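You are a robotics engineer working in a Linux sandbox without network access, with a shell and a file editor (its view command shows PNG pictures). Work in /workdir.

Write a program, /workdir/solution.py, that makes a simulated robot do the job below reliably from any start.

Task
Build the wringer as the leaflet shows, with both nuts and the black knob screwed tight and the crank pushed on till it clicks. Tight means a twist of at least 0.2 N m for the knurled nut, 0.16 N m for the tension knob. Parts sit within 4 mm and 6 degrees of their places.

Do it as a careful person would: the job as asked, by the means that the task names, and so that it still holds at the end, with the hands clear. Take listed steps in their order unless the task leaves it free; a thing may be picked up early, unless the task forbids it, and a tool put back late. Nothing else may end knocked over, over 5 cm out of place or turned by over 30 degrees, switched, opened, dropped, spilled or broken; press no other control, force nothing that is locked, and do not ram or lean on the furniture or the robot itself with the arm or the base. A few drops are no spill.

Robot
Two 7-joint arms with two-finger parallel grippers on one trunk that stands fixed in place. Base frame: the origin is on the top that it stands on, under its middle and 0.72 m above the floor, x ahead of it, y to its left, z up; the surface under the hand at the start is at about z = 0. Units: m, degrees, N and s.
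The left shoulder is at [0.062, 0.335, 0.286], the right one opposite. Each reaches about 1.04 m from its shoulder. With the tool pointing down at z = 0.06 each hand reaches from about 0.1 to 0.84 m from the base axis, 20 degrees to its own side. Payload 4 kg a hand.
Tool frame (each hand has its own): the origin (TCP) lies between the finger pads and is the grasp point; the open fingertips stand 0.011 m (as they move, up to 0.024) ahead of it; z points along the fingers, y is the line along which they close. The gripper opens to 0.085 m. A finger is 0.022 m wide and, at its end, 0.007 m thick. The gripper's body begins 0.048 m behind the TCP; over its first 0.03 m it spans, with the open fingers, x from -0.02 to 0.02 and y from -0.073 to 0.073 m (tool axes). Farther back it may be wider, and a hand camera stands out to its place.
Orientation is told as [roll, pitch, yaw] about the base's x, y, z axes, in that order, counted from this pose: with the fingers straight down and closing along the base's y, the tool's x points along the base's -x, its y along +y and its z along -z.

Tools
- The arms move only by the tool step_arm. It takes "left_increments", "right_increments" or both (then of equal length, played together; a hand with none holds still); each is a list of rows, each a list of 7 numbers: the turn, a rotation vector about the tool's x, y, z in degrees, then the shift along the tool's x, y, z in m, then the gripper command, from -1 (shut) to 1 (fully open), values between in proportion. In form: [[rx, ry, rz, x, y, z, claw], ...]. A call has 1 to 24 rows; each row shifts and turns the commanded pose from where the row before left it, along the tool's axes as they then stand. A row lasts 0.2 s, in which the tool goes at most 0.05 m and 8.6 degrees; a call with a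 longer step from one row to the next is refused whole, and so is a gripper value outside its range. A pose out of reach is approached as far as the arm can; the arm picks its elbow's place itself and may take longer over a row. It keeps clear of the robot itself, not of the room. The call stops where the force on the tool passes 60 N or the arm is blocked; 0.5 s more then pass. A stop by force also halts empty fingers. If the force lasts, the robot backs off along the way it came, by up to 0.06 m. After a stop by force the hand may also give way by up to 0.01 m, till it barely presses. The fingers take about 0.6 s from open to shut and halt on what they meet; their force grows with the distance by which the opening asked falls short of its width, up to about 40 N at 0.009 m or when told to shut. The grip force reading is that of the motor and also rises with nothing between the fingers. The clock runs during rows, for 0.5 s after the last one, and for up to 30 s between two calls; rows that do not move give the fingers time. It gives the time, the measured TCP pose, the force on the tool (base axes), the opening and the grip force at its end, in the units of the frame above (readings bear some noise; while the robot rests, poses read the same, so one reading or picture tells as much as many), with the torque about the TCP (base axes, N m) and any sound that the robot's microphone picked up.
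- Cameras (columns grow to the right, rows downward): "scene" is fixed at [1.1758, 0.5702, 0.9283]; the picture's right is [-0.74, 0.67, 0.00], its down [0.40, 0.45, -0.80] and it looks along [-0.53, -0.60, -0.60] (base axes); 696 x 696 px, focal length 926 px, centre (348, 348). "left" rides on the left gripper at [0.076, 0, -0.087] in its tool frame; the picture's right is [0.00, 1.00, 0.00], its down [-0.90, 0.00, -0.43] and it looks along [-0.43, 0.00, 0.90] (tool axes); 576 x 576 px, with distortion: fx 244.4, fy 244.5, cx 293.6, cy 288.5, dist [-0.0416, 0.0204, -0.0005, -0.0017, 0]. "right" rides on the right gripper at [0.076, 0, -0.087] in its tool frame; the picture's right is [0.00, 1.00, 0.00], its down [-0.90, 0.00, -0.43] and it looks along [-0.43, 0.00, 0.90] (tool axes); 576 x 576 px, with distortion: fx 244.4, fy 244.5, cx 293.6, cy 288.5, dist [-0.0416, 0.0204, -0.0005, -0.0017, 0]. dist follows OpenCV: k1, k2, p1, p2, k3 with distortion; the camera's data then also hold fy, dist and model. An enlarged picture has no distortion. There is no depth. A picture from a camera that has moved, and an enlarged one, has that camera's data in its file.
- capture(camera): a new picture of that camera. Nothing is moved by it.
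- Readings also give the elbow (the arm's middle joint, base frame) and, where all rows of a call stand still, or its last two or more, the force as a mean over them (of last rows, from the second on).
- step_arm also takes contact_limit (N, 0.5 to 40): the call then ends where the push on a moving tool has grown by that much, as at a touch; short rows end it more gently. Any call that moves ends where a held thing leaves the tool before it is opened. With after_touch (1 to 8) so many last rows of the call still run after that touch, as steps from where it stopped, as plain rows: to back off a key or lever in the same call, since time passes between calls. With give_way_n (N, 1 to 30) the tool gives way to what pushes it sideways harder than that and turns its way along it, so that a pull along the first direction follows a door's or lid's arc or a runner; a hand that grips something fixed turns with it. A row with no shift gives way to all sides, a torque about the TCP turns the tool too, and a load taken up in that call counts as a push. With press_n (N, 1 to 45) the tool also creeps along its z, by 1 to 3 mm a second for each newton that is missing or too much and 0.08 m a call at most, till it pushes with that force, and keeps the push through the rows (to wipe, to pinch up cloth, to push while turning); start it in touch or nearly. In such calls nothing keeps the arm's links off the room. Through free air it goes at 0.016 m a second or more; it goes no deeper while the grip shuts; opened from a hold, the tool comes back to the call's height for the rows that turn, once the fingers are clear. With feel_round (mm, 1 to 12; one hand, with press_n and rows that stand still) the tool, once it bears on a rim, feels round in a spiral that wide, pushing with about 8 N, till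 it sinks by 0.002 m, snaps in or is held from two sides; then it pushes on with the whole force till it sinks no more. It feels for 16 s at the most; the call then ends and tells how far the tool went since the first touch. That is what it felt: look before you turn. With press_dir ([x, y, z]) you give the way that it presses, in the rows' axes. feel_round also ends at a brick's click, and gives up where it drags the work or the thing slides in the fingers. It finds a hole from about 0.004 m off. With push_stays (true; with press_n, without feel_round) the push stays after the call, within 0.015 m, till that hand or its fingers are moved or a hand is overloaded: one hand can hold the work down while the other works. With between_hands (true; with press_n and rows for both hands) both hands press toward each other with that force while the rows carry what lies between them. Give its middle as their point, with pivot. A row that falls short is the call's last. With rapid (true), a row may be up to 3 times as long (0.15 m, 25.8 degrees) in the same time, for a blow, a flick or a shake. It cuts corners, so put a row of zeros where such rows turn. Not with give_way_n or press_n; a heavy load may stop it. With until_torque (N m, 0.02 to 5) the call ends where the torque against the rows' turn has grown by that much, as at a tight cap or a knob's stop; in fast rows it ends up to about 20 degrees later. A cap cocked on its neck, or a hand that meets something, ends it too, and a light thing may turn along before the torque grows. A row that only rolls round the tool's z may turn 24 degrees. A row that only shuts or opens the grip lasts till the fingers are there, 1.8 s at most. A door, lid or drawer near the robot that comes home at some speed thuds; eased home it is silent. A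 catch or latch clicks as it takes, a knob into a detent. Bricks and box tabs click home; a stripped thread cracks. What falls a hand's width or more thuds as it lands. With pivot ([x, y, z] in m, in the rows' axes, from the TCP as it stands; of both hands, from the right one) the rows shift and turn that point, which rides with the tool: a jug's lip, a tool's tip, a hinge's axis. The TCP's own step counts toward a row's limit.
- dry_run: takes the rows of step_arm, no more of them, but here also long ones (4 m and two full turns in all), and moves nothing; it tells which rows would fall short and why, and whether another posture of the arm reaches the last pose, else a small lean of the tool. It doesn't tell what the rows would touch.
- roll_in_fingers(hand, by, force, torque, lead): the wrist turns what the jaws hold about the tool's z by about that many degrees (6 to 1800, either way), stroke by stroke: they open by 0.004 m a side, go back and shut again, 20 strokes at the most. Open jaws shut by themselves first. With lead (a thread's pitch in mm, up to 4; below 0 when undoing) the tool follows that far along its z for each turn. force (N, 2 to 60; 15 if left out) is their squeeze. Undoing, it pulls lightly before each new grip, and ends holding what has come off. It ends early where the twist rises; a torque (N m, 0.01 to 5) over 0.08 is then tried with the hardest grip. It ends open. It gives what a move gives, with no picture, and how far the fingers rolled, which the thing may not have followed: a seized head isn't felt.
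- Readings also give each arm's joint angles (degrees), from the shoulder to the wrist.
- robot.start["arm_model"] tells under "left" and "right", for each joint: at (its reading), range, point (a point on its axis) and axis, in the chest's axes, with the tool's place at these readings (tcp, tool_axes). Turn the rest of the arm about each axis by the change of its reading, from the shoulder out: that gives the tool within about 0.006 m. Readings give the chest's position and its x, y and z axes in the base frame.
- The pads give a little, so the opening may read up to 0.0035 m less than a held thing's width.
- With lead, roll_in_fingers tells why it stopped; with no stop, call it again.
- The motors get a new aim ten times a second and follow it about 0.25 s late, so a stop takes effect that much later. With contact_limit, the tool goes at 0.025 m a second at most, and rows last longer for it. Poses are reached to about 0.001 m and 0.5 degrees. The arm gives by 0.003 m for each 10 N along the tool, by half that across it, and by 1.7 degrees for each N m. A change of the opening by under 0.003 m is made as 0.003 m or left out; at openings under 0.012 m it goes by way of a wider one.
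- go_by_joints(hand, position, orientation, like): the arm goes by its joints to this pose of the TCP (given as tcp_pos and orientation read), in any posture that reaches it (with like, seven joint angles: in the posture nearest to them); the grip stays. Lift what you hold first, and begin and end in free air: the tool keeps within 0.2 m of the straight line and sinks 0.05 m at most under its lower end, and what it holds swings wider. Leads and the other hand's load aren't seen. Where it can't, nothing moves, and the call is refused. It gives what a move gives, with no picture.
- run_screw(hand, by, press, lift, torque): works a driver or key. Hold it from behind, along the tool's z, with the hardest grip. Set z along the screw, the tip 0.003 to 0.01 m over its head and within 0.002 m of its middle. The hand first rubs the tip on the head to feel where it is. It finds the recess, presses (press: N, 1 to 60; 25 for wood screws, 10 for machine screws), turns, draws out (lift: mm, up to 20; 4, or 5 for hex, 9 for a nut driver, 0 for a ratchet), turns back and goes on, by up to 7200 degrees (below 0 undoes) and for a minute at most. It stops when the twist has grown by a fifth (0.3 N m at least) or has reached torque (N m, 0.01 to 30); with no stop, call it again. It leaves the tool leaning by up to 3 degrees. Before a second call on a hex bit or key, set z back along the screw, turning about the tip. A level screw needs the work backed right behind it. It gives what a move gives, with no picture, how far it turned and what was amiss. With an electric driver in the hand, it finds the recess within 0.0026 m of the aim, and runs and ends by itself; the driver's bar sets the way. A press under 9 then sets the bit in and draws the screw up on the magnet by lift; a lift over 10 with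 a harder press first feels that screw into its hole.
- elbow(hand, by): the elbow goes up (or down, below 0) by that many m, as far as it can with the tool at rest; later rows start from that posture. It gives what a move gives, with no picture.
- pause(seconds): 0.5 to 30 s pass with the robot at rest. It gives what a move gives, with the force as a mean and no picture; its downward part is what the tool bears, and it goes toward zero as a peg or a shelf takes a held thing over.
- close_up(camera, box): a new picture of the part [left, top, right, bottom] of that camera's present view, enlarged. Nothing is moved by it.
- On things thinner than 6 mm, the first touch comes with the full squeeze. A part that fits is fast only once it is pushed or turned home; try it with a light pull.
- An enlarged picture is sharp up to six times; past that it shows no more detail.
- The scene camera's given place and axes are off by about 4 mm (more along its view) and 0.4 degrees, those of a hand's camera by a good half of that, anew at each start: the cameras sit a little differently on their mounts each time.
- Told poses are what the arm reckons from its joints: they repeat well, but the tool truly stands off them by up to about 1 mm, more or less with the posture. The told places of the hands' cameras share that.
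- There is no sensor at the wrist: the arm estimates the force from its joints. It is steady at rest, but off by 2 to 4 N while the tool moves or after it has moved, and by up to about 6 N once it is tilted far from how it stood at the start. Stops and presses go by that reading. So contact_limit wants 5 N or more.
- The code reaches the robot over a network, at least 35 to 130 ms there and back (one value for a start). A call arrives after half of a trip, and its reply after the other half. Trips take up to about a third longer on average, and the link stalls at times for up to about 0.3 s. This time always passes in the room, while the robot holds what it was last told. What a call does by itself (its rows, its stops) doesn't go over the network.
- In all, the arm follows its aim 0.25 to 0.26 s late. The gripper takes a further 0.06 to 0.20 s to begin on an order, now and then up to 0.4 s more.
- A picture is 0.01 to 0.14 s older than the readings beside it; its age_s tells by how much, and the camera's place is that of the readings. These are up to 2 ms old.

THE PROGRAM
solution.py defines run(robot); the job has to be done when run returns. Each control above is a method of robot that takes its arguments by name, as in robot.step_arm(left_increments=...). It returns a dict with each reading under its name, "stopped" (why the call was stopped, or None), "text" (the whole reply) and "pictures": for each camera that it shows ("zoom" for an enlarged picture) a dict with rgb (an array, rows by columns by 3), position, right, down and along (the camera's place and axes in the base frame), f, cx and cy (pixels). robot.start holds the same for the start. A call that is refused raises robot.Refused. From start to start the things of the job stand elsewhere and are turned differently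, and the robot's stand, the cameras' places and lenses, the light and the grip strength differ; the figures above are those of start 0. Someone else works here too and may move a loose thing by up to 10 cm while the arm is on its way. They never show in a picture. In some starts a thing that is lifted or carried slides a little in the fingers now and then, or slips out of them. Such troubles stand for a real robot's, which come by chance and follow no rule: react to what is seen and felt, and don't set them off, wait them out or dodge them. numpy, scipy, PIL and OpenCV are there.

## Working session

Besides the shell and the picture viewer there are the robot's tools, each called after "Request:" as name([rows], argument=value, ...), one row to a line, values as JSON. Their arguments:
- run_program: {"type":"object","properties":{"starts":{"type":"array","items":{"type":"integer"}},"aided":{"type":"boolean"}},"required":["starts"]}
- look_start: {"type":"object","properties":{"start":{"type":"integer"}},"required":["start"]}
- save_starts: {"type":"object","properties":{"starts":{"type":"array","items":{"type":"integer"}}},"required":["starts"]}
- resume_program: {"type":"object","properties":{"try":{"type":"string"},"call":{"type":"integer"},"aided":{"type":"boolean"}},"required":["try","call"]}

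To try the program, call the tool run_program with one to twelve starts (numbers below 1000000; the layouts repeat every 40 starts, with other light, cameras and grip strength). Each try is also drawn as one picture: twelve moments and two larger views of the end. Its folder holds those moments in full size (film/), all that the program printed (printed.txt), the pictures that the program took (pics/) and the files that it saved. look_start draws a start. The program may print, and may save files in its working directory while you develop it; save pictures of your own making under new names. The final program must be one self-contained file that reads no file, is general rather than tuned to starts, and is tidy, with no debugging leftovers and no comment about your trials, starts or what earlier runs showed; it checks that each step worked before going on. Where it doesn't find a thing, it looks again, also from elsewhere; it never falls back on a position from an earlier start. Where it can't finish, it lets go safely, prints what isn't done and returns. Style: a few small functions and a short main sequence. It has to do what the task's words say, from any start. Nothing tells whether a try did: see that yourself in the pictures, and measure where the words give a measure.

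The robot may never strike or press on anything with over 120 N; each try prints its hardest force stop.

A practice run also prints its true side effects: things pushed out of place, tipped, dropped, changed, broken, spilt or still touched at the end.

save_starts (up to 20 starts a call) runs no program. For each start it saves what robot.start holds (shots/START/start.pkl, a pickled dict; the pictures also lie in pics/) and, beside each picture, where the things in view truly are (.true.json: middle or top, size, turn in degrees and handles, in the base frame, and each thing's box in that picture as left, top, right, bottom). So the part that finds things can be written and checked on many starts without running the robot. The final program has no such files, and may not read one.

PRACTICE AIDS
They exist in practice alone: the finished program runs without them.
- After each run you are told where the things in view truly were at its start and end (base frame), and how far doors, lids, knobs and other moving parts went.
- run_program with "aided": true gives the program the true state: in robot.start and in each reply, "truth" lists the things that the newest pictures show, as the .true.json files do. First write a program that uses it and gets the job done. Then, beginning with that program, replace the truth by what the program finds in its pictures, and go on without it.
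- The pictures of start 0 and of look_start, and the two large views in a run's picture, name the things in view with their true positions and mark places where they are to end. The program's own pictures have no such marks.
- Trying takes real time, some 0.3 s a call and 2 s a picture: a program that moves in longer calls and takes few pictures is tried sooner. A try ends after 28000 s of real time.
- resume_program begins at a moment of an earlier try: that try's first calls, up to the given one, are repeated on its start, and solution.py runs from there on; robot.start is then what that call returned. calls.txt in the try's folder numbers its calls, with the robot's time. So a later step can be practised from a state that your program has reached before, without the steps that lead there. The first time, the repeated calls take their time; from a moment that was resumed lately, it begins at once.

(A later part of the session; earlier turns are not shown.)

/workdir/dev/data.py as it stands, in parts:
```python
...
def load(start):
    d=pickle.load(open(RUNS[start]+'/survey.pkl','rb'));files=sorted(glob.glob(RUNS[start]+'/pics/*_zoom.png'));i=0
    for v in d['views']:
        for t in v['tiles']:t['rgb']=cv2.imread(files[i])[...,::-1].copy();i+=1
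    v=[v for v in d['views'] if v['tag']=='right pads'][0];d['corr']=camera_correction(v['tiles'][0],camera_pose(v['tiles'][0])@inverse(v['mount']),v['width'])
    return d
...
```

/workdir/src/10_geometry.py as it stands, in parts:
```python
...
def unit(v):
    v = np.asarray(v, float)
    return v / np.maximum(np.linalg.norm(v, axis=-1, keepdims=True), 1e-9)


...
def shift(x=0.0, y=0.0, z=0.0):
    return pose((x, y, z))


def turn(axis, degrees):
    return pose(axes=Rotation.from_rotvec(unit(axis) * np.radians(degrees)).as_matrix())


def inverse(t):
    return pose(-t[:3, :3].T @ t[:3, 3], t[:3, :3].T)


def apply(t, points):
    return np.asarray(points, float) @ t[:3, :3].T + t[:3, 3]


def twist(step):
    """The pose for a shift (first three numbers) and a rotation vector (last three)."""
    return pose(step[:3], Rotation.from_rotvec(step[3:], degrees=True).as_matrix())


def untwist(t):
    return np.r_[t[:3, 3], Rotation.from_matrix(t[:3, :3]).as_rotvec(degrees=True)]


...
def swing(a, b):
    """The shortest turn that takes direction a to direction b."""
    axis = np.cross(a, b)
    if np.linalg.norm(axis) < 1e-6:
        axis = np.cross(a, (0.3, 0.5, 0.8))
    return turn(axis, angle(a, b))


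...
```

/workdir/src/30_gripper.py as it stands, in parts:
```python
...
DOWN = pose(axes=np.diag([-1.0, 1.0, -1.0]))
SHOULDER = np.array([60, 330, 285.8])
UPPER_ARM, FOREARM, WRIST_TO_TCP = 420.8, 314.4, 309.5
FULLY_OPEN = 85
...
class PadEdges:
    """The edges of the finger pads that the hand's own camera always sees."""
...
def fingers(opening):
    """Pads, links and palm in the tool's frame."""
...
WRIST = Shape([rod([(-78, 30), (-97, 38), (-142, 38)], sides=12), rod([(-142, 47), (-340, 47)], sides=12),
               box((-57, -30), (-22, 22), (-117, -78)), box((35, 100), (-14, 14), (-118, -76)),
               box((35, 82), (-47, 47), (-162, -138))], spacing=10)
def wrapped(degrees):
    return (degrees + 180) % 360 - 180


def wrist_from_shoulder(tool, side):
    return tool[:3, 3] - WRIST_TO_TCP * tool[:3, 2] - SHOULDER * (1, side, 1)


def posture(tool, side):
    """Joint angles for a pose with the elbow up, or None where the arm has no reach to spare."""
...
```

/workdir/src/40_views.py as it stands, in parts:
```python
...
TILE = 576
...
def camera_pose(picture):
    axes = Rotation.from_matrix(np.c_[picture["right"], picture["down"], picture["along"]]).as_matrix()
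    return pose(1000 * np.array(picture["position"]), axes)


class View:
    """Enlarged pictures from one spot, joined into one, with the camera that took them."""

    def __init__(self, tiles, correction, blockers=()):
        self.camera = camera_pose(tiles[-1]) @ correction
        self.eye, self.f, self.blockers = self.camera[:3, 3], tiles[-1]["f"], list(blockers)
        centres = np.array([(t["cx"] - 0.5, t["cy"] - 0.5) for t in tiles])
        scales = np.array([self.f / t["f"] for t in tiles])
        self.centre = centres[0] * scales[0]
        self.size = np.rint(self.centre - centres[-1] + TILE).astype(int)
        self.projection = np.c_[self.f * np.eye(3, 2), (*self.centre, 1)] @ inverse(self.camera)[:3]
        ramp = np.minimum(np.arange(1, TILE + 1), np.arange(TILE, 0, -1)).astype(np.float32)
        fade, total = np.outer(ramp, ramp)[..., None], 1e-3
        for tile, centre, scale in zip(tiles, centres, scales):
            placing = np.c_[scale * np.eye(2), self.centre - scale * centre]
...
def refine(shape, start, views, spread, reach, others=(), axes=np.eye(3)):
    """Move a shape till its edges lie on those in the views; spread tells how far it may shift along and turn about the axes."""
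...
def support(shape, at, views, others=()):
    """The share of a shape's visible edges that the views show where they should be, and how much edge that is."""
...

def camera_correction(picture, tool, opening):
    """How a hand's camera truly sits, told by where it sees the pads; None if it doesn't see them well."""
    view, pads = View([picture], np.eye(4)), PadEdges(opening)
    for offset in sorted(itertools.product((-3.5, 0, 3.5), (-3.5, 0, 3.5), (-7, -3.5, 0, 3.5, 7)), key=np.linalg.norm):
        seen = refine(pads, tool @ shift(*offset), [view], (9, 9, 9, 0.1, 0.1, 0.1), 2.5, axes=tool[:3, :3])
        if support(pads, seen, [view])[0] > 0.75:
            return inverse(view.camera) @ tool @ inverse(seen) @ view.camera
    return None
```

View /workdir/start0/pics/000_scene.png

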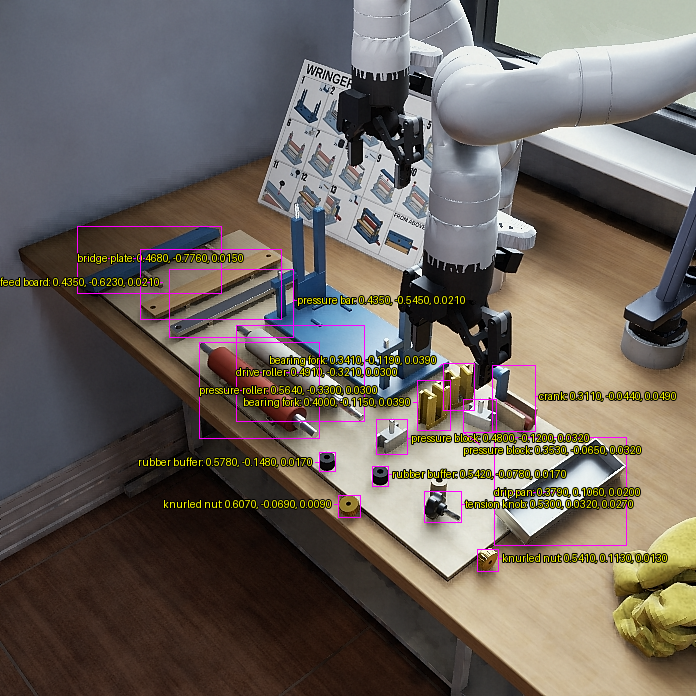

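```bash
cd /workdir && cat dev/phys1.py dev/phys2.py dev/phys3.py dev/phys4.py; cat tab.py; cat dev/mont.py; ls runs; ls runs/015_start0 runs/015_start0/pics | head -80
```

```text
F=shift(400,-280,0)
def pick(h,part,grasp,w0,tag,lift=340):
    t=part@grasp;h.opening=w0
    h.travel(t@shift(z=-70));h.settle(t@shift(z=-30));h.move(t,5,contact_limit=8);h.log(tag+' down');h.grip(0);h.log(tag+' grip')
    h.move(shift(z=30)@h.pose,10);h.log(tag+' lift')
def place(h,seat,grasp,entry,w1,tag,over=3,limit=10,half=45,focus=None):
    t=F@seat@grasp;h.travel(shift(z=entry+25)@t,h=max(340,t[2,3]+entry+25));h.settle(shift(z=entry+6)@t);h.log(tag+' hover')
    h.zoom(apply(shift(z=entry)@F@seat,focus if focus is not None else [0,0,0]),half)
    h.move(shift(z=-over)@t,5,contact_limit=limit);h.log(tag+' in');print('      left to go',h.pose[:3,3]-t[:3,3])
    if w1:
        h.grip(w1);h.move(shift(z=entry+30)@t,15,contact_limit=10);h.log(tag+' out')
def G(z,yaw,w,x=0,y=0):return down((x,y,z+tip(w)),yaw)
def run(robot):
    global SCENE
    SCENE=robot.start['pictures']['scene']
    L,R=Hand(robot,'left'),Hand(robot,'right')
    L.jump(down((300,450,300),180))
    g=G(7,-90,58);pick(R,shift(398,121,9)@turn(Z,73-180),g,85,'pan');place(R,shift(z=23.5),g,6,70,'pan',focus=[0,100,0]);scene(robot,apply(F,[0,0,60]),170)
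    g=G(50,180,22)
    for p,yaw,s in(((450,-65,9),0,-1),((420,4,9),-8,1)):
        pick(R,shift(*p)@turn(Z,yaw),g,40,'fork');place(R,shift(0,s*125,78),g,121,30,'fork');scene(robot,apply(F,[0,s*125,130]),80)
    g=G(-10,-90,42)
    for x,z in((541,92.5),(614,134.5)):
        pick(R,shift(x,-280,30),g,58,'roller');place(R,shift(z=z),g,205-z,55,'roller',focus=[0,125,0]);scene(robot,apply(F,[0,0,100]),170)
    g=G(11,180,22)
    for p,yaw,s in(((538,-39,9),90,-1),((494,-19,9),83,1)):
        pick(R,shift(*p)@turn(Z,yaw),g,40,'block');place(R,shift(0,s*125,140.5),g,58.5,28,'block');scene(robot,apply(F,[0,s*125,160]),80)
    g=G(4,180,22)
    for p,s in(((632,-96,9),-1),((592,-45,9),1)):
        pick(R,shift(*p),g,40,'buffer');place(R,shift(0,s*125,162.5),g,30,28,'buffer');scene(robot,apply(F,[0,s*125,180]),80)
    g=G(-3,-90,26,y=-20);pick(R,shift(485,-495,17)@turn(Z,-90),g,42,'bar');place(R,shift(z=178.5),g,22,40,'bar',focus=[0,125,0]);scene(robot,apply(F,[0,0,180]),170)
    g=G(-1,-90,60,y=-20);pick(R,shift(485,-665,17)@turn(Z,-90),g,80,'bridge');place(R,shift(z=199),g,26,75,'bridge',focus=[0,125,0]);scene(robot,apply(F,[0,0,180]),170)
def run(robot):
    R=Hand(robot,'right')
    g=G(6,180,27)
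    for p,s in(((625,42,9),-1),((581,147,9),1)):
        pick(R,shift(*p),g,44,'nut');place(R,shift(-s*23,s*125,213),g,12,0,'nut',limit=6)
        scene(robot,apply(F,[-s*23,s*125,220]),30)
        for i in range(3):
            roll(R,'roll',by=1440,lead=1.5,torque=0.3);scene(robot,apply(F,[-s*23,s*125,220]),30)
            if R.pose[2,3]<213+6+24+1:break
        R.grip(45)
    g=G(33,180,36)
    pick(R,shift(553,45,13),g,54,'knob');place(R,shift(z=187),g,26,0,'knob',limit=6);scene(robot,apply(F,[0,0,230]),50)
    for i in range(4):
        roll(R,'roll',by=1800,lead=1.5,torque=0.22);scene(robot,apply(F,[0,0,230]),50)
        if R.pose[2,3]<187+33+24+1:break
    R.grip(55);R.move(shift(z=60)@R.pose);scene(robot,apply(F,[0,0,180]),170)
def strokes(h,n,width,pitch):
    def spin(deg,w,**k):
        m=int(np.ceil(abs(deg)/24));return h.step([[0,0,deg/m,0,0,0,w/42.5-1]]*m,**k)
    for i in range(n):
        h.grip(width+8)
        j=h.get('joint angles')[6]*h.s
        if i:h.step([[0,0,0,0,0,pitch*330/360/1000,(width+8)/42.5-1]])
        spin(-165-j,width+8);h.log('back');print(h.get('joint angles'));h.grip(width-1.5)
        spin(330,width-1.5,**({'until_torque':0.3} if i%2 else {}));h.log('fwd');print(h.get('joint angles'))
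def tight(h,at,torques):
    scene(h.robot,at,25)
    for t in torques:
        roll(h,f'roll{t}',by=720,lead=1,torque=t);scene(h.robot,at,25)
def run(robot):
    R,L=Hand(robot,'right'),Hand(robot,'left')
    g=G(6,180,27);s=-1
    pick(R,shift(625,42,9),g,44,'nut');place(R,shift(-s*23,s*125,219),g,6,0,'nut',limit=6)
    strokes(R,6,27,1);tight(R,apply(F,[-s*23,s*125,220]),(0.15,0.3,0.45,0.7,1.2));R.grip(45)
    g=G(33,180,36)
    pick(R,shift(553,45,13),g,54,'knob');place(R,shift(z=196.5),g,17,0,'knob',limit=6)
    strokes(R,6,35,1.25);tight(R,apply(F,[0,0,212]),(0.12,0.22,0.35,0.55,1.0));R.grip(55)
    # feed board
    g=G(-3,-90,46);pick(R,shift(485,-573,17)@turn(Z,-90),g,62,'feed')
    stage=shift(66,318,38)@turn(Y,1.8)@turn(Z,-90)
    place(R,stage,g,20,62,'stage',limit=7);scene(robot,apply(F,[66,318,40]),150)
    stage=shift(66,318,38)@turn(Y,1.8)@turn(Z,90)
    best=shift(-23,0,8)@turn(Y,27)@down((22.3,0,tip(44.6)-5),90)
    pick(R,F@stage,best,56,'feed2');scene(robot,apply(F,[66,318,70]),100)
    place(R,shift(62,0,100.5),best,15,0,'feed',limit=10,focus=[0,-125,0]);scene(robot,apply(F,[62,0,140]),130)
    R.grip(52);R.move(R.pose@shift(z=-70),10,contact_limit=10);R.log('out');scene(robot,apply(F,[62,0,110]),150)
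    R.move(shift(z=130)@R.pose);R.move(down((470,-200,350),90));R.move(down((380,20,300),90));L=R
    # crank
    g=shift(0,13,0)@turn(X,-55)@down((0,0,tip(21)-12),90)
    t=shift(361,-35,77.4)@g;L.opening=40;L.move(t@shift(z=-70));L.settle(t@shift(z=-30));L.move(t,5,contact_limit=8);L.log('crank down');L.grip(0);L.log('grip');L.move(shift(z=45)@L.pose,10);L.log('lift')
    t=F@shift(0,141,94)@g
    L.move(shift(0,50,30)@t);L.settle(shift(y=24)@t);L.log('crank hover');L.zoom(apply(F,[0,160,94]),35);scene(robot,apply(F,[0,160,100]),70)
    L.move(shift(y=-5)@t,3,contact_limit=12);L.log('crank in');print(L.pose[:3,3]-t[:3,3],L.reply['text'][-300:]);scene(robot,apply(F,[0,160,100]),70)
    for n in(20,30,45):
        L.step([[0]*6+[-1]]*8,press_n=n,press_dir=[float(x) for x in L.pose[:3,:3].T@-Y]);L.log(f'press{n}');print(L.pose[:3,3]-t[:3,3],[(k,L.reply[k]) for k in L.reply if not k.startswith(('left','right_','chest','time','text','truth'))]);scene(robot,apply(F,[0,160,100]),70)
        if 'click' in L.reply['text']:break
    L.grip(40);L.move(L.pose@shift(z=-80),15);scene(robot,apply(F,[0,0,120]),200)
def fb(h,tag):
    r=h.reply;t=r['truth'];t=t['things'] if isinstance(t,dict) else t
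    print('   ',tag,r['time'],'w',round(h.get('grip_width')*1000,1),[(np.array(x['centre'])*1000-F[:3,3],x['yaw'],x['tilt']) for x in t if x['name']=='feed board'])
def wait(h,tag,n=(4,10)):
    fb(h,tag)
    for s in n:h.reply=h.robot.pause(seconds=s);fb(h,tag)
def pinch(rho,e,yaw):
    w=46*np.cos(np.radians(rho))+8*np.sin(np.radians(rho))
    return shift(-23,0,8)@turn(Y,rho)@down((w/2,0,tip(w)-e),yaw)
def peg(R,g,rho,theta=26):
    seat=shift(62,0,112)@turn(Y,theta-rho)
    place(R,seat,g,6,0,'peg',over=13,limit=6);scene(R.robot,apply(F,[62,110,112]),50);fb(R,'on pegs')
    R.grip(52);fb(R,'open');R.move(R.pose@shift(z=-40),10,contact_limit=10);wait(R,'left',(2,));scene(R.robot,apply(F,[62,110,112]),50)
    R.grip(0);t=F@shift(52,0,108)@turn(Y,26)@down((0,0,24),90);R.move(shift(z=25)@t);R.move(shift(z=-2)@t,5,contact_limit=6);R.log('tamp');fb(R,'tamped');R.move(shift(z=40)@t)
def run(robot):
    R,L=Hand(robot,'right'),Hand(robot,'left')
    L.jump(down((300,450,300),180))
    g=G(33,180,36)
    pick(R,shift(553,45,13),g,54,'knob');R.move(shift(z=30)@R.pose);R.move(shift(0,0,70)@shift(470,-50,0)@shift(140,-60,10)@g);R.move(shift(610,-130,10)@g,10,contact_limit=6);R.grip(60);R.move(shift(z=100)@R.pose)
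    scene(robot,apply(F,[62,0,100]),450)
    rho=11;g=pinch(rho,4,-90);t=shift(485,-573,17)@turn(Z,-90)@g;R.opening=54
    R.travel(t@shift(z=-60));R.settle(t@shift(z=-20));R.move(t,5,contact_limit=6);R.log('down');R.grip(0);R.log('grip');R.move(shift(z=30)@R.pose,10);scene(robot,apply(F,[85,-293,50]),150);wait(R,'kit')
    peg(R,g,rho)
    g0=G(-3,-90,46)
    pick(R,F@shift(62,0,100.5),g0,62,'feed')
    stage=shift(66,318,39)@turn(Y,1.3)@turn(Z,-90)
    place(R,stage,g0,20,62,'stage',limit=7);scene(robot,apply(F,[66,318,40]),150)
    for rho in(8,14,18,22):
        g=pinch(rho,9,-90);t=F@stage@g;R.opening=54
        R.move(t@shift(z=-40));R.settle(t);R.grip(48);R.grip(44);R.grip(0);fb(R,f'grip {rho}');R.move(shift(z=20)@R.pose,10);wait(R,f'rho {rho}')
        R.move(t,5,contact_limit=6);R.grip(56);R.move(t@shift(z=-40));fb(R,'put')
import json,glob,collections,pickle
T=collections.defaultdict(list)
for s in range(40):
    th={}
    for c in ['scene','right','left']:
        try: d=json.load(open(f'shots/{s}/pics/000_{c}.true.json'))
        except: continue
        for t in d['things']:
            th[(t['name'],tuple(t['centre']))]=t
    for (n,c),t in th.items(): T[n].append((s,t))
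for n,l in T.items():
    print('==',n,len(l),l[0][1]['size'], set(k for _,t in l for k in t))
    print('  '+' | '.join(f"{s}:{t['centre'][0]:.3f},{t['centre'][1]:.3f},{t['centre'][2]:.3f} y{t['yaw']:.0f} t{t['tilt']}" for s,t in l))
import sys,glob,cv2,numpy as np,os
def mont(files,out,cols=3,size=520):
    ims=[]
    for f in files:
        im=cv2.imread(f);im=cv2.resize(im,(size,int(size*im.shape[0]/im.shape[1])),interpolation=cv2.INTER_AREA)
        cv2.putText(im,os.path.basename(f)[:-4],(4,16),0,0.5,(0,255,0),1);ims.append(im)
    while len(ims)%cols:ims.append(ims[0]*0)
    cv2.imwrite(out,np.vstack([np.hstack(ims[i:i+cols]) for i in range(0,len(ims),cols)]),[1,90])
if __name__=='__main__':
    mont(sys.argv[4:],sys.argv[1],int(sys.argv[2]),int(sys.argv[3]))
002_start1
004_start0
005_start0
006_start0
007_start23
008_start23
009_start23
010_start23
011_start23
012_start23
013_start0
013_start1
013_start2
013_start3
014_start0
014_start12
014_start19
015_start0
015_start12
015_start13
015_start19
015_start25
015_start26
015_start29
015_start3
015_start30
015_start34
015_start35
015_start4
runs/015_start0:
calls.txt
film
film.png
pics
printed.txt
solution.py
survey.pkl

runs/015_start0/pics:
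000_left.json
000_left.png
000_right.json
000_right.png
000_scene.json
000_scene.png
003_zoom.json
003_zoom.png
006_zoom.json
006_zoom.png
007_zoom.json
007_zoom.png
008_zoom.json
008_zoom.png
009_zoom.json
009_zoom.png
010_zoom.json
010_zoom.png
012_zoom.json
012_zoom.png
013_zoom.json
013_zoom.png
014_zoom.json
014_zoom.png
015_zoom.json
015_zoom.png
017_zoom.json
017_zoom.png
018_zoom.json
018_zoom.png
019_zoom.json
019_zoom.png
020_zoom.json
020_zoom.png
023_zoom.json
023_zoom.png
024_zoom.json
024_zoom.png
025_zoom.json
025_zoom.png
026_zoom.json
026_zoom.png
028_zoom.json
028_zoom.png
029_zoom.json
029_zoom.png
030_zoom.json
030_zoom.png
031_zoom.json
031_zoom.png
034_zoom.json
034_zoom.png
035_zoom.json
035_zoom.png
036_zoom.json
036_zoom.png
037_zoom.json
037_zoom.png
```

```bash
cd /workdir && python3 - <<'E'
import pickle,json,numpy as np,glob
for s in range(40):
    d=pickle.load(open(f'shots/{s}/start.pkl','rb'))
    th=[t for c in('scene','right','left') for t in json.load(open(f'shots/{s}/pics/000_{c}.true.json'))['things']]
    dr=[t for t in th if t['name']=='drive roller']
    F=(np.array(dr[0]['centre'][:2])*1000-(141,9)).round() if dr else None
    print(s,F,np.round(np.array(d['left_tcp_pos'])*1000),d['left_orientation'],np.round(np.array(d['right_tcp_pos'])*1000),d['right_orientation'])
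E
python3 dev/mont.py /tmp/m.jpg 3 520 shots/{1,5,13,29,33,38}/pics/000_scene.png
```

```text
0 [ 350. -330.] [543.  30. 283.] [0.0, 0.0, 0.0] [ 370. -274.  351.] [0.0, -0.1, 0.0]
1 [ 300. -280.] [543.  21. 320.] [0.0, 0.0, 0.0] [ 348. -301.  356.] [0.0, -0.1, 0.0]
2 [ 400. -380.] [451. -87. 320.] [-0.1, 0.0, -0.2] [ 449. -581.  278.] [0.0, 0.0, 0.0]
3 [ 350. -330.] [459. -33. 381.] [0.0, 0.0, 0.0] [ 406. -362.  278.] [0.2, -0.1, -0.1]
4 [ 350. -330.] [458.  46. 365.] [0.0, 0.0, 0.0] [ 501. -405.  294.] [0.0, -0.1, 0.0]
5 [ 400. -280.] [448. 103. 323.] [0.0, 0.0, 0.0] [ 382. -257.  367.] [0.0, -0.1, -0.1]
6 [ 400. -330.] [458.  36. 364.] [0.0, 0.1, 0.1] [ 366. -278.  352.] [0.0, -0.1, -0.1]
7 [ 350. -330.] [544.  -3. 318.] [0.0, 0.0, -0.1] [ 417. -348.  338.] [0.0, -0.1, -0.1]
8 [ 350. -330.] [543.  29. 312.] [0.0, -0.1, -0.1] [ 433. -329.  298.] [0.0, -0.1, 0.0]
9 [ 300. -280.] [458.  42. 374.] [0.0, 0.0, 0.0] [ 428. -335.  315.] [0.0, -0.2, 0.0]
10 [ 400. -380.] [543.   8. 296.] [0.1, 0.1, 0.0] [ 434. -411.  275.] [-0.1, 0.1, 0.1]
11 [ 400. -330.] [542.  36. 281.] [0.0, 0.0, 0.0] [ 421. -345.  334.] [0.0, -0.1, -0.1]
12 [ 400. -380.] [459. -30. 382.] [0.0, 0.0, 0.0] [ 449. -438.  363.] [0.0, 0.0, -0.1]
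13 [ 400. -280.] [454.  77. 338.] [0.0, -0.1, 0.0] [ 449. -307.  282.] [0.2, 0.0, -0.1]
14 [ 400. -380.] [459. -24. 382.] [0.0, 0.0, -0.1] [ 428. -542.  366.] [0.0, 0.0, 0.0]
15 [ 400. -330.] [460. -22. 382.] [-0.1, -0.1, 0.0] [ 468. -529.  316.] [0.0, 0.0, 0.1]
16 [ 400. -280.] [443. 125. 272.] [0.0, 0.0, 0.0] [ 513. -423.  275.] [-0.1, 0.1, 0.0]
17 [ 350. -380.] [541. -43. 301.] [0.1, 0.1, 0.0] [ 463. -518.  334.] [0.0, 0.0, 0.0]
18 [ 400. -330.] [459.  22. 381.] [0.0, 0.1, 0.0] [ 494. -505.  314.] [-0.1, -0.1, 0.0]
19 [ 350. -330.] [543. -15. 305.] [0.0, 0.0, 0.0] [ 420. -345.  326.] [0.0, -0.1, 0.0]
20 [ 350. -380.] [543.  23. 302.] [0.0, 0.0, 0.0] [ 456. -431.  279.] [0.1, 0.0, 0.0]
21 [ 400. -380.] [544.   7. 293.] [0.0, 0.0, 0.1] [ 447. -486.  328.] [0.1, -0.1, 0.0]
22 [ 350. -380.] [460.  -7. 382.] [0.0, -0.1, -0.1] [ 404. -364.  331.] [0.1, -0.1, 0.0]
23 [ 400. -280.] [538.  75. 294.] [0.0, 0.0, -0.1] [ 377. -264.  368.] [0.0, 0.0, 0.0]
24 [ 400. -380.] [458. -32. 378.] [0.0, 0.1, 0.0] [ 350. -298.  376.] [0.0, 0.0, 0.0]
25 [ 400. -280.] [456.  56. 381.] [0.0, 0.0, 0.0] [ 427. -337.  281.] [0.0, 0.1, -0.2]
26 [ 300. -380.] [460.  -7. 382.] [0.1, -0.2, 0.0] [ 372. -445.  376.] [0.0, 0.0, 0.0]
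27 [ 350. -330.] [460.   8. 367.] [0.0, 0.0, 0.0] [ 439. -462.  274.] [0.0, 0.0, 0.0]
28 [ 350. -330.] [544. -18. 285.] [-0.1, -0.1, -0.1] [ 500. -444.  317.] [0.0, -0.1, 0.0]
29 [ 250. -330.] [459. -25. 381.] [0.0, 0.0, -0.1] [ 472. -586.  272.] [0.0, 0.0, 0.0]
30 [ 400. -280.] [452.  86. 295.] [0.0, 0.0, 0.0] [ 392. -243.  366.] [0.0, -0.1, -0.1]
31 [ 350. -330.] [541.  48. 284.] [0.0, -0.1, 0.0] [ 353. -294.  343.] [0.1, 0.0, 0.1]
32 [ 350. -330.] [458.  41. 382.] [0.0, 0.0, -0.1] [ 503. -437.  304.] [-0.1, -0.1, 0.1]
33 [ 350. -330.] [459. -24. 375.] [0.0, 0.0, 0.0] [ 411. -417.  335.] [0.0, 0.0, 0.0]
34 [ 300. -280.] [540.  63. 297.] [0.0, 0.0, 0.0] [ 394. -375.  302.] [-0.1, -0.1, 0.0]
35 [ 400. -230.] [433. 153. 290.] [0.0, 0.0, -0.1] [ 457. -295.  308.] [0.0, 0.0, 0.0]
36 [ 400. -280.] [453.  83. 276.] [-0.2, 0.1, -0.2] [ 395. -235.  379.] [0.0, -0.1, 0.0]
37 [ 300. -280.] [366.  84. 334.] [0.0, 0.0, -0.1] [ 444. -314.  315.] [0.0, -0.1, -0.1]
38 [ 400. -380.] [459.  28. 377.] [0.0, 0.0, 0.0] [ 452. -543.  359.] [0.0, 0.0, 0.0]
39 [ 400. -280.] [457.  41. 380.] [0.0, 0.0, -0.2] [ 448. -307.  304.] [0.1, 0.0, -0.2]
```

View /tmp/m.jpg

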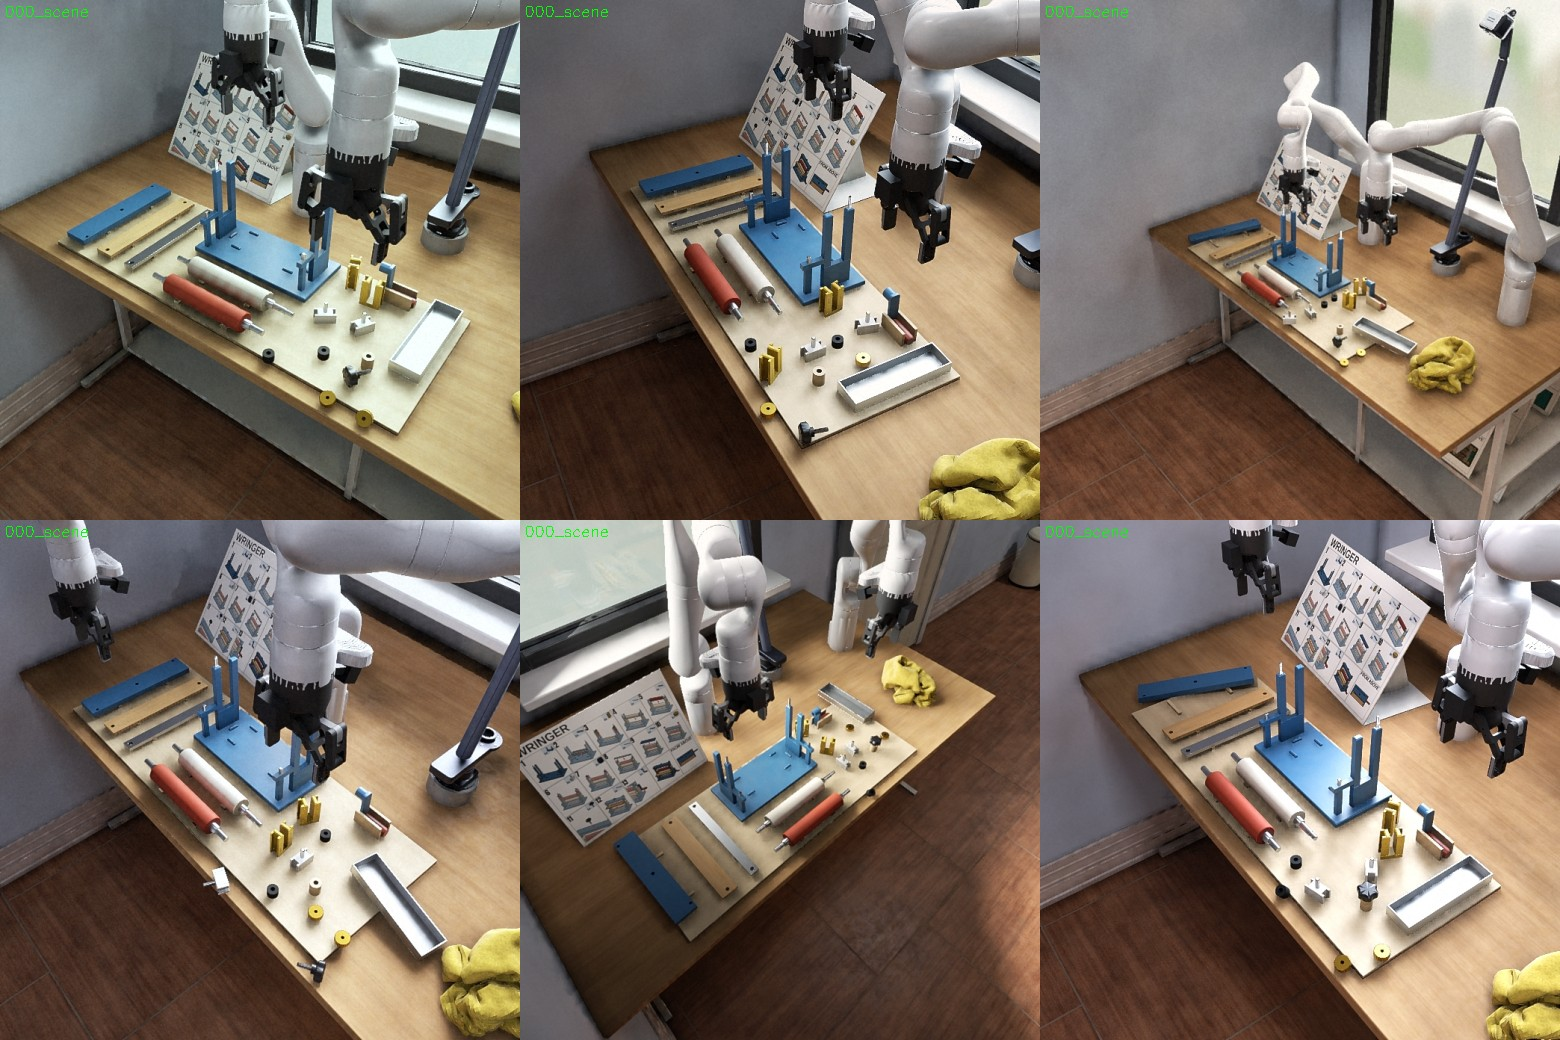

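```bash
cd /workdir && cat > src/50_arm.py <<'E'

# ---------------------------------------------------------------- moving a hand

ROW_SHIFT, ROW_TURN, MOST_ROWS = 45, 8, 24
HEADROOM = 30


class Mishap(Exception):
    """Something went otherwise than planned."""


def between(start, goal, pace=ROW_SHIFT):
    """Poses a row apart on the straight way to the goal."""
    step = untwist(inverse(start) @ goal)
    count = int(max(np.linalg.norm(step[:3]) / pace, np.linalg.norm(step[3:]) / ROW_TURN)) + 1
    return [start @ twist(step * (i + 1) / count) for i in range(count)]


def coordinates(tool, side, roll=0.0):
    """Position, lean and heading of a pose; on the way between two such the wrist doesn't wind past its stop."""
    lean, wrist = swing(-Z, tool[:3, 2]), wrist_from_shoulder(tool, side)
    ahead = (inverse(lean) @ tool)[:3, 0]
    heading, expected = np.degrees(np.arctan2((ahead[1], wrist[1]), (ahead[0], wrist[0]))) - (0, roll)
    return np.r_[tool[:3, 3], untwist(lean)[3:], expected + wrapped(heading - expected)]


def pose_at(place):
    return twist(place[:6]) @ turn(Z, place[6] + 180) @ DOWN


def arched(line, points, bodies):
    """The corners of the lowest arch over a line of coordinates on which the hand's points clear all bodies."""
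    corners = [apply(at, shape.corners) for shape, at in bodies]
    low, high = np.array([c.min(0) for c in corners]) - HEADROOM, np.array([c.max(0) for c in corners]) + HEADROOM
    lifts = []
    for place in line:
        moved = apply(pose_at(place), points)[:, None]
        over = ((moved > low) & (moved < high))[..., :2].all(2)
        lifts.append(max(0, (over * (high - moved)[..., 2]).max()))
    tops = [0]
    while tops[-1] < len(line) - 1:
        last = tops[-1]
        tops.append(max(range(len(line) - 1, last, -1), key=lambda i: (lifts[i] - lifts[last]) / (i - last)))
    return [line[i] + lifts[i] * np.eye(7)[2] for i in tops]


class Hand:
    def __init__(self, robot, name):
        self.robot, self.name, self.side = robot, name, 1 if name == "left" else -1
        self.reply, self.command, self.load = robot.start, FULLY_OPEN, None
        picture = robot.start["pictures"][name]
        self.f, self.centre = picture["f"], (picture["cx"], picture["cy"])
        self.mount, self.correction = inverse(self.pose) @ camera_pose(picture), np.eye(4)

    def reading(self, name):
        return np.array(self.reply[f"{self.name}_{name}"])

    @property
    def pose(self):
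        axes = Rotation.from_euler("xyz", self.reading("orientation"), degrees=True).as_matrix()
        return pose(1000 * self.reading("tcp_pos"), axes) @ DOWN

    @property
    def opening(self):
        return 1000 * self.reading("grip_width")

    def call(self, control, **arguments):
        """Use a control of the robot; tells why it was stopped, if it was."""
        self.reply = getattr(self.robot, control)(**arguments)
        if self.load and self.command < self.load.width - 5 and (
                self.opening < self.load.width / 2 or "left the tool" in (self.reply["stopped"] or "")):
            raise Mishap(f"the {self.load.kind.name} slipped out")
        return self.reply["stopped"]

    def follow(self, poses, **options):
        """Go through the poses, a row for each; False if the arm was stopped on the way."""
        steps = [untwist(inverse(a) @ b) for a, b in zip([self.pose, *poses], poses)]
        rows = [np.r_[step[3:], step[:3] / 1000, 2 * self.command / FULLY_OPEN - 1].tolist() for step in steps]
        return not any(self.call("step_arm", **{f"{self.name}_increments": rows[first:first + MOST_ROWS]}, **options)
                       for first in range(0, len(rows), MOST_ROWS))

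    def move(self, goal, pace=ROW_SHIFT, **options):
        return self.follow(between(self.pose, goal, pace), **options)

    def grip(self, opening):
        self.command = float(np.clip(opening, 0, FULLY_OPEN))
        self.follow([self.pose])

    def is_near(self, goal, distance, degrees):
        miss = untwist(inverse(self.pose) @ goal)
        return np.linalg.norm(miss[:3]) < distance and np.linalg.norm(miss[3:]) < degrees

    def swing_to(self, goal):
        """Go by the joints, into the posture with the elbow up."""
        orientation = Rotation.from_matrix((goal @ DOWN)[:3, :3]).as_euler("xyz", degrees=True)
        self.call("go_by_joints", hand=self.name, position=(goal[:3, 3] / 1000).tolist(), orientation=orientation.tolist(),
                  like=posture(goal, self.side).tolist())

    def route(self, goal, bodies):
        """Poses a row apart that lead up, over the bodies and down to the goal."""
        points = np.vstack([fingers(round(self.opening)).skin[::9], WRIST.corners]
                           + ([apply(self.load.at, self.load.kind.shape.skin[::5])] if self.load else []))
        start = coordinates(self.pose, self.side, self.side * self.reading("joint angles")[6])
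        end = coordinates(goal, self.side)
        arch = arched(np.linspace(start, end, 25), points, bodies)
        corners, poses = [start, arch[0], *arch, arch[-1], end, end], []
        for a, b in zip(corners, corners[1:]):
            count = int(max(np.linalg.norm((b - a)[:3]) / ROW_SHIFT, (np.linalg.norm((b - a)[3:6]) + abs(b - a)[6]) / ROW_TURN)) + 1
            poses += [pose_at(place) for place in np.linspace(a, b, count + 1)[1:]]
        return poses

    def travel(self, goal, bodies):
        for _ in range(3):
            if not self.follow(self.route(goal, bodies)):
                raise Mishap(f"the {self.name} arm was stopped on its way")
            joints = posture(self.pose, self.side)
            if joints is not None and 1000 * self.reading("elbow")[2] < SHOULDER[2] + UPPER_ARM * np.cos(np.radians(joints[1])) - 40:
                self.call("elbow", hand=self.name, by=0.3)
            if self.is_near(goal, 12, 4):
                return
        raise Mishap(f"the {self.name} arm fell short")

    def look(self, points):
        """An enlarged view of these points through the hand's camera."""
        seen = apply(inverse(self.pose @ self.mount @ self.correction), points)
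        pixels = np.clip(self.f * seen[:, :2] / np.maximum(seen[:, 2:], 20) + self.centre, 0, TILE)
        span = int(np.clip(np.ptp(pixels, axis=0).max() + 8, TILE / 6, TILE))
        corner = np.clip((pixels.min(0) + pixels.max(0) - span) / 2, 0, TILE - span).astype(int)
        size = span if span < 260 else span // 2 + 4
        offsets = sorted({0, span - size})
        tiles = [self.robot.close_up(camera=self.name, box=np.r_[corner + (u, v), corner + (u, v) + size].tolist())["pictures"]["zoom"]
                 for v in offsets for u in offsets]
        return View(tiles, self.mount, self.correction, round(self.opening))

    def viewpoint(self, target, height, aside):
        """A pose in reach from which the camera faces the target."""
        outward = unit((target - SHOULDER * (1, self.side, 1)) * (1, 1, 0))
        for back in sorted(range(-200, 600, 20), key=abs):
            eye = target * (1, 1, 0) + height * Z + aside * np.cross(Z, outward) - back * outward
            tool = shift(*eye) @ swing((-0.09, 0, -1), target - eye) @ turn(Z, 180) @ DOWN @ shift(*-self.mount[:3, 3])
            if posture(tool, self.side) is not None:
                return tool
        raise Mishap("there is no place to look from")

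    def calibrate(self):
        """Find how the camera truly sits on the hand; False if its pads don't show well enough here."""
        view = self.look(apply(self.pose, PadEdges(self.opening).points))
        correction = camera_correction(view, self.opening)
        if correction is not None:
            self.correction = self.correction @ correction
        return correction is not None
E
python3 - <<'E'
import re
p='/workdir/src/40_views.py';s=open(p).read()
s=s.replace('''    """Enlarged pictures from one spot, joined into one, with the camera that took them."""

    def __init__(self, tiles, correction, blockers=()):
        self.camera = camera_pose(tiles[-1]) @ correction
        self.eye, self.f, self.blockers = self.camera[:3, 3], tiles[-1]["f"], list(blockers)
''','''    """Enlarged pictures from one spot, joined into one, with the camera and the hand that took them."""

    def __init__(self, tiles, mount, correction, opening):
        self.camera, self.tool = camera_pose(tiles[-1]) @ correction, camera_pose(tiles[-1]) @ inverse(mount)
        self.eye, self.f, self.blockers = self.camera[:3, 3], tiles[-1]["f"], [(fingers(opening), self.tool)]
''')
a=s.index('def camera_correction')
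s=s[:a]+'''def camera_correction(view, opening):
    """How a hand's camera truly sits, told by where it sees the pads; None if it doesn't see them well."""
    pads, view.blockers = PadEdges(opening), []
    for offset in sorted(itertools.product((-3.5, 0, 3.5), (-3.5, 0, 3.5), (-7, -3.5, 0, 3.5, 7)), key=np.linalg.norm):
        seen = refine(pads, view.tool @ shift(*offset), [view], (9, 9, 9, 0.1, 0.1, 0.1), 2.5, axes=view.tool[:3, :3])
        if support(pads, seen, [view])[0] > 0.75:
            return inverse(view.camera) @ view.tool @ inverse(seen) @ view.camera
    return None
'''
open(p,'w').write(s)
E
cat > dev/t_arm.py <<'E'
import glob
for f in sorted(glob.glob('/workdir/src/*.py')):exec(compile(open(f).read(),f,'exec'))
np.set_printoptions(precision=1,suppress=True,linewidth=170)
for side in(1,-1):
  for yaw in(180,120,60,-100):
    t=shift(450,side*200,200)@turn(X,15)@turn(Z,yaw)@DOWN
    q=posture(t,side)
    if q is None:print('none');continue
    c=coordinates(t,side);w=wrist_from_shoulder(t,side)
    print(side,yaw,q,'rel',c[6]-np.degrees(np.arctan2(w[1],w[0])),np.abs(pose_at(c)-t).max())
print(len(fingers(40).skin),len(WRIST.corners),len(WRIST.skin),{k:len(v.shape.skin) for k,v in KINDS.items()})
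E
python3 dev/t_arm.py
```

```text
1 180 [ 28.3  24.9   0.   97.4  14.5  65.6 -35.3] rel 28.31265538133158 4.440892098500626e-16
1 120 [28.3 24.9  0.  97.4 14.5 65.6 24.7] rel -31.687344618668416 5.551115123125783e-17
1 60 [28.3 24.9  0.  97.4 14.5 65.6 84.7] rel -91.68734461866842 2.220446049250313e-16
1 -100 [  28.3   24.9    0.    97.4   14.5   65.6 -115.3] rel 108.31265538133164 7.771561172376096e-16
-1 180 [  7.3  19.2   0.  106.7 -18.6  53.7   3.7] rel -7.2906557523109825 5.551115123125783e-17
-1 120 [  7.3  19.2   0.  106.7 -18.6  53.7 -56.3] rel -67.29065575231098 5.551115123125783e-17
-1 60 [   7.3   19.2    0.   106.7  -18.6   53.7 -116.3] rel -127.29065575231098 2.220446049250313e-16
-1 -100 [  7.3  19.2   0.  106.7 -18.6  53.7  83.7] rel 72.70934424768905 5.551115123125783e-17
634 84 518 {'frame': 2872, 'drip pan': 416, 'fork': 590, 'drive roller': 1856, 'pressure roller': 1744, 'block': 608, 'buffer': 360, 'bar': 304, 'bridge': 356, 'nut': 360, 'knob': 1234, 'feed board': 328, 'crank': 1210}
```

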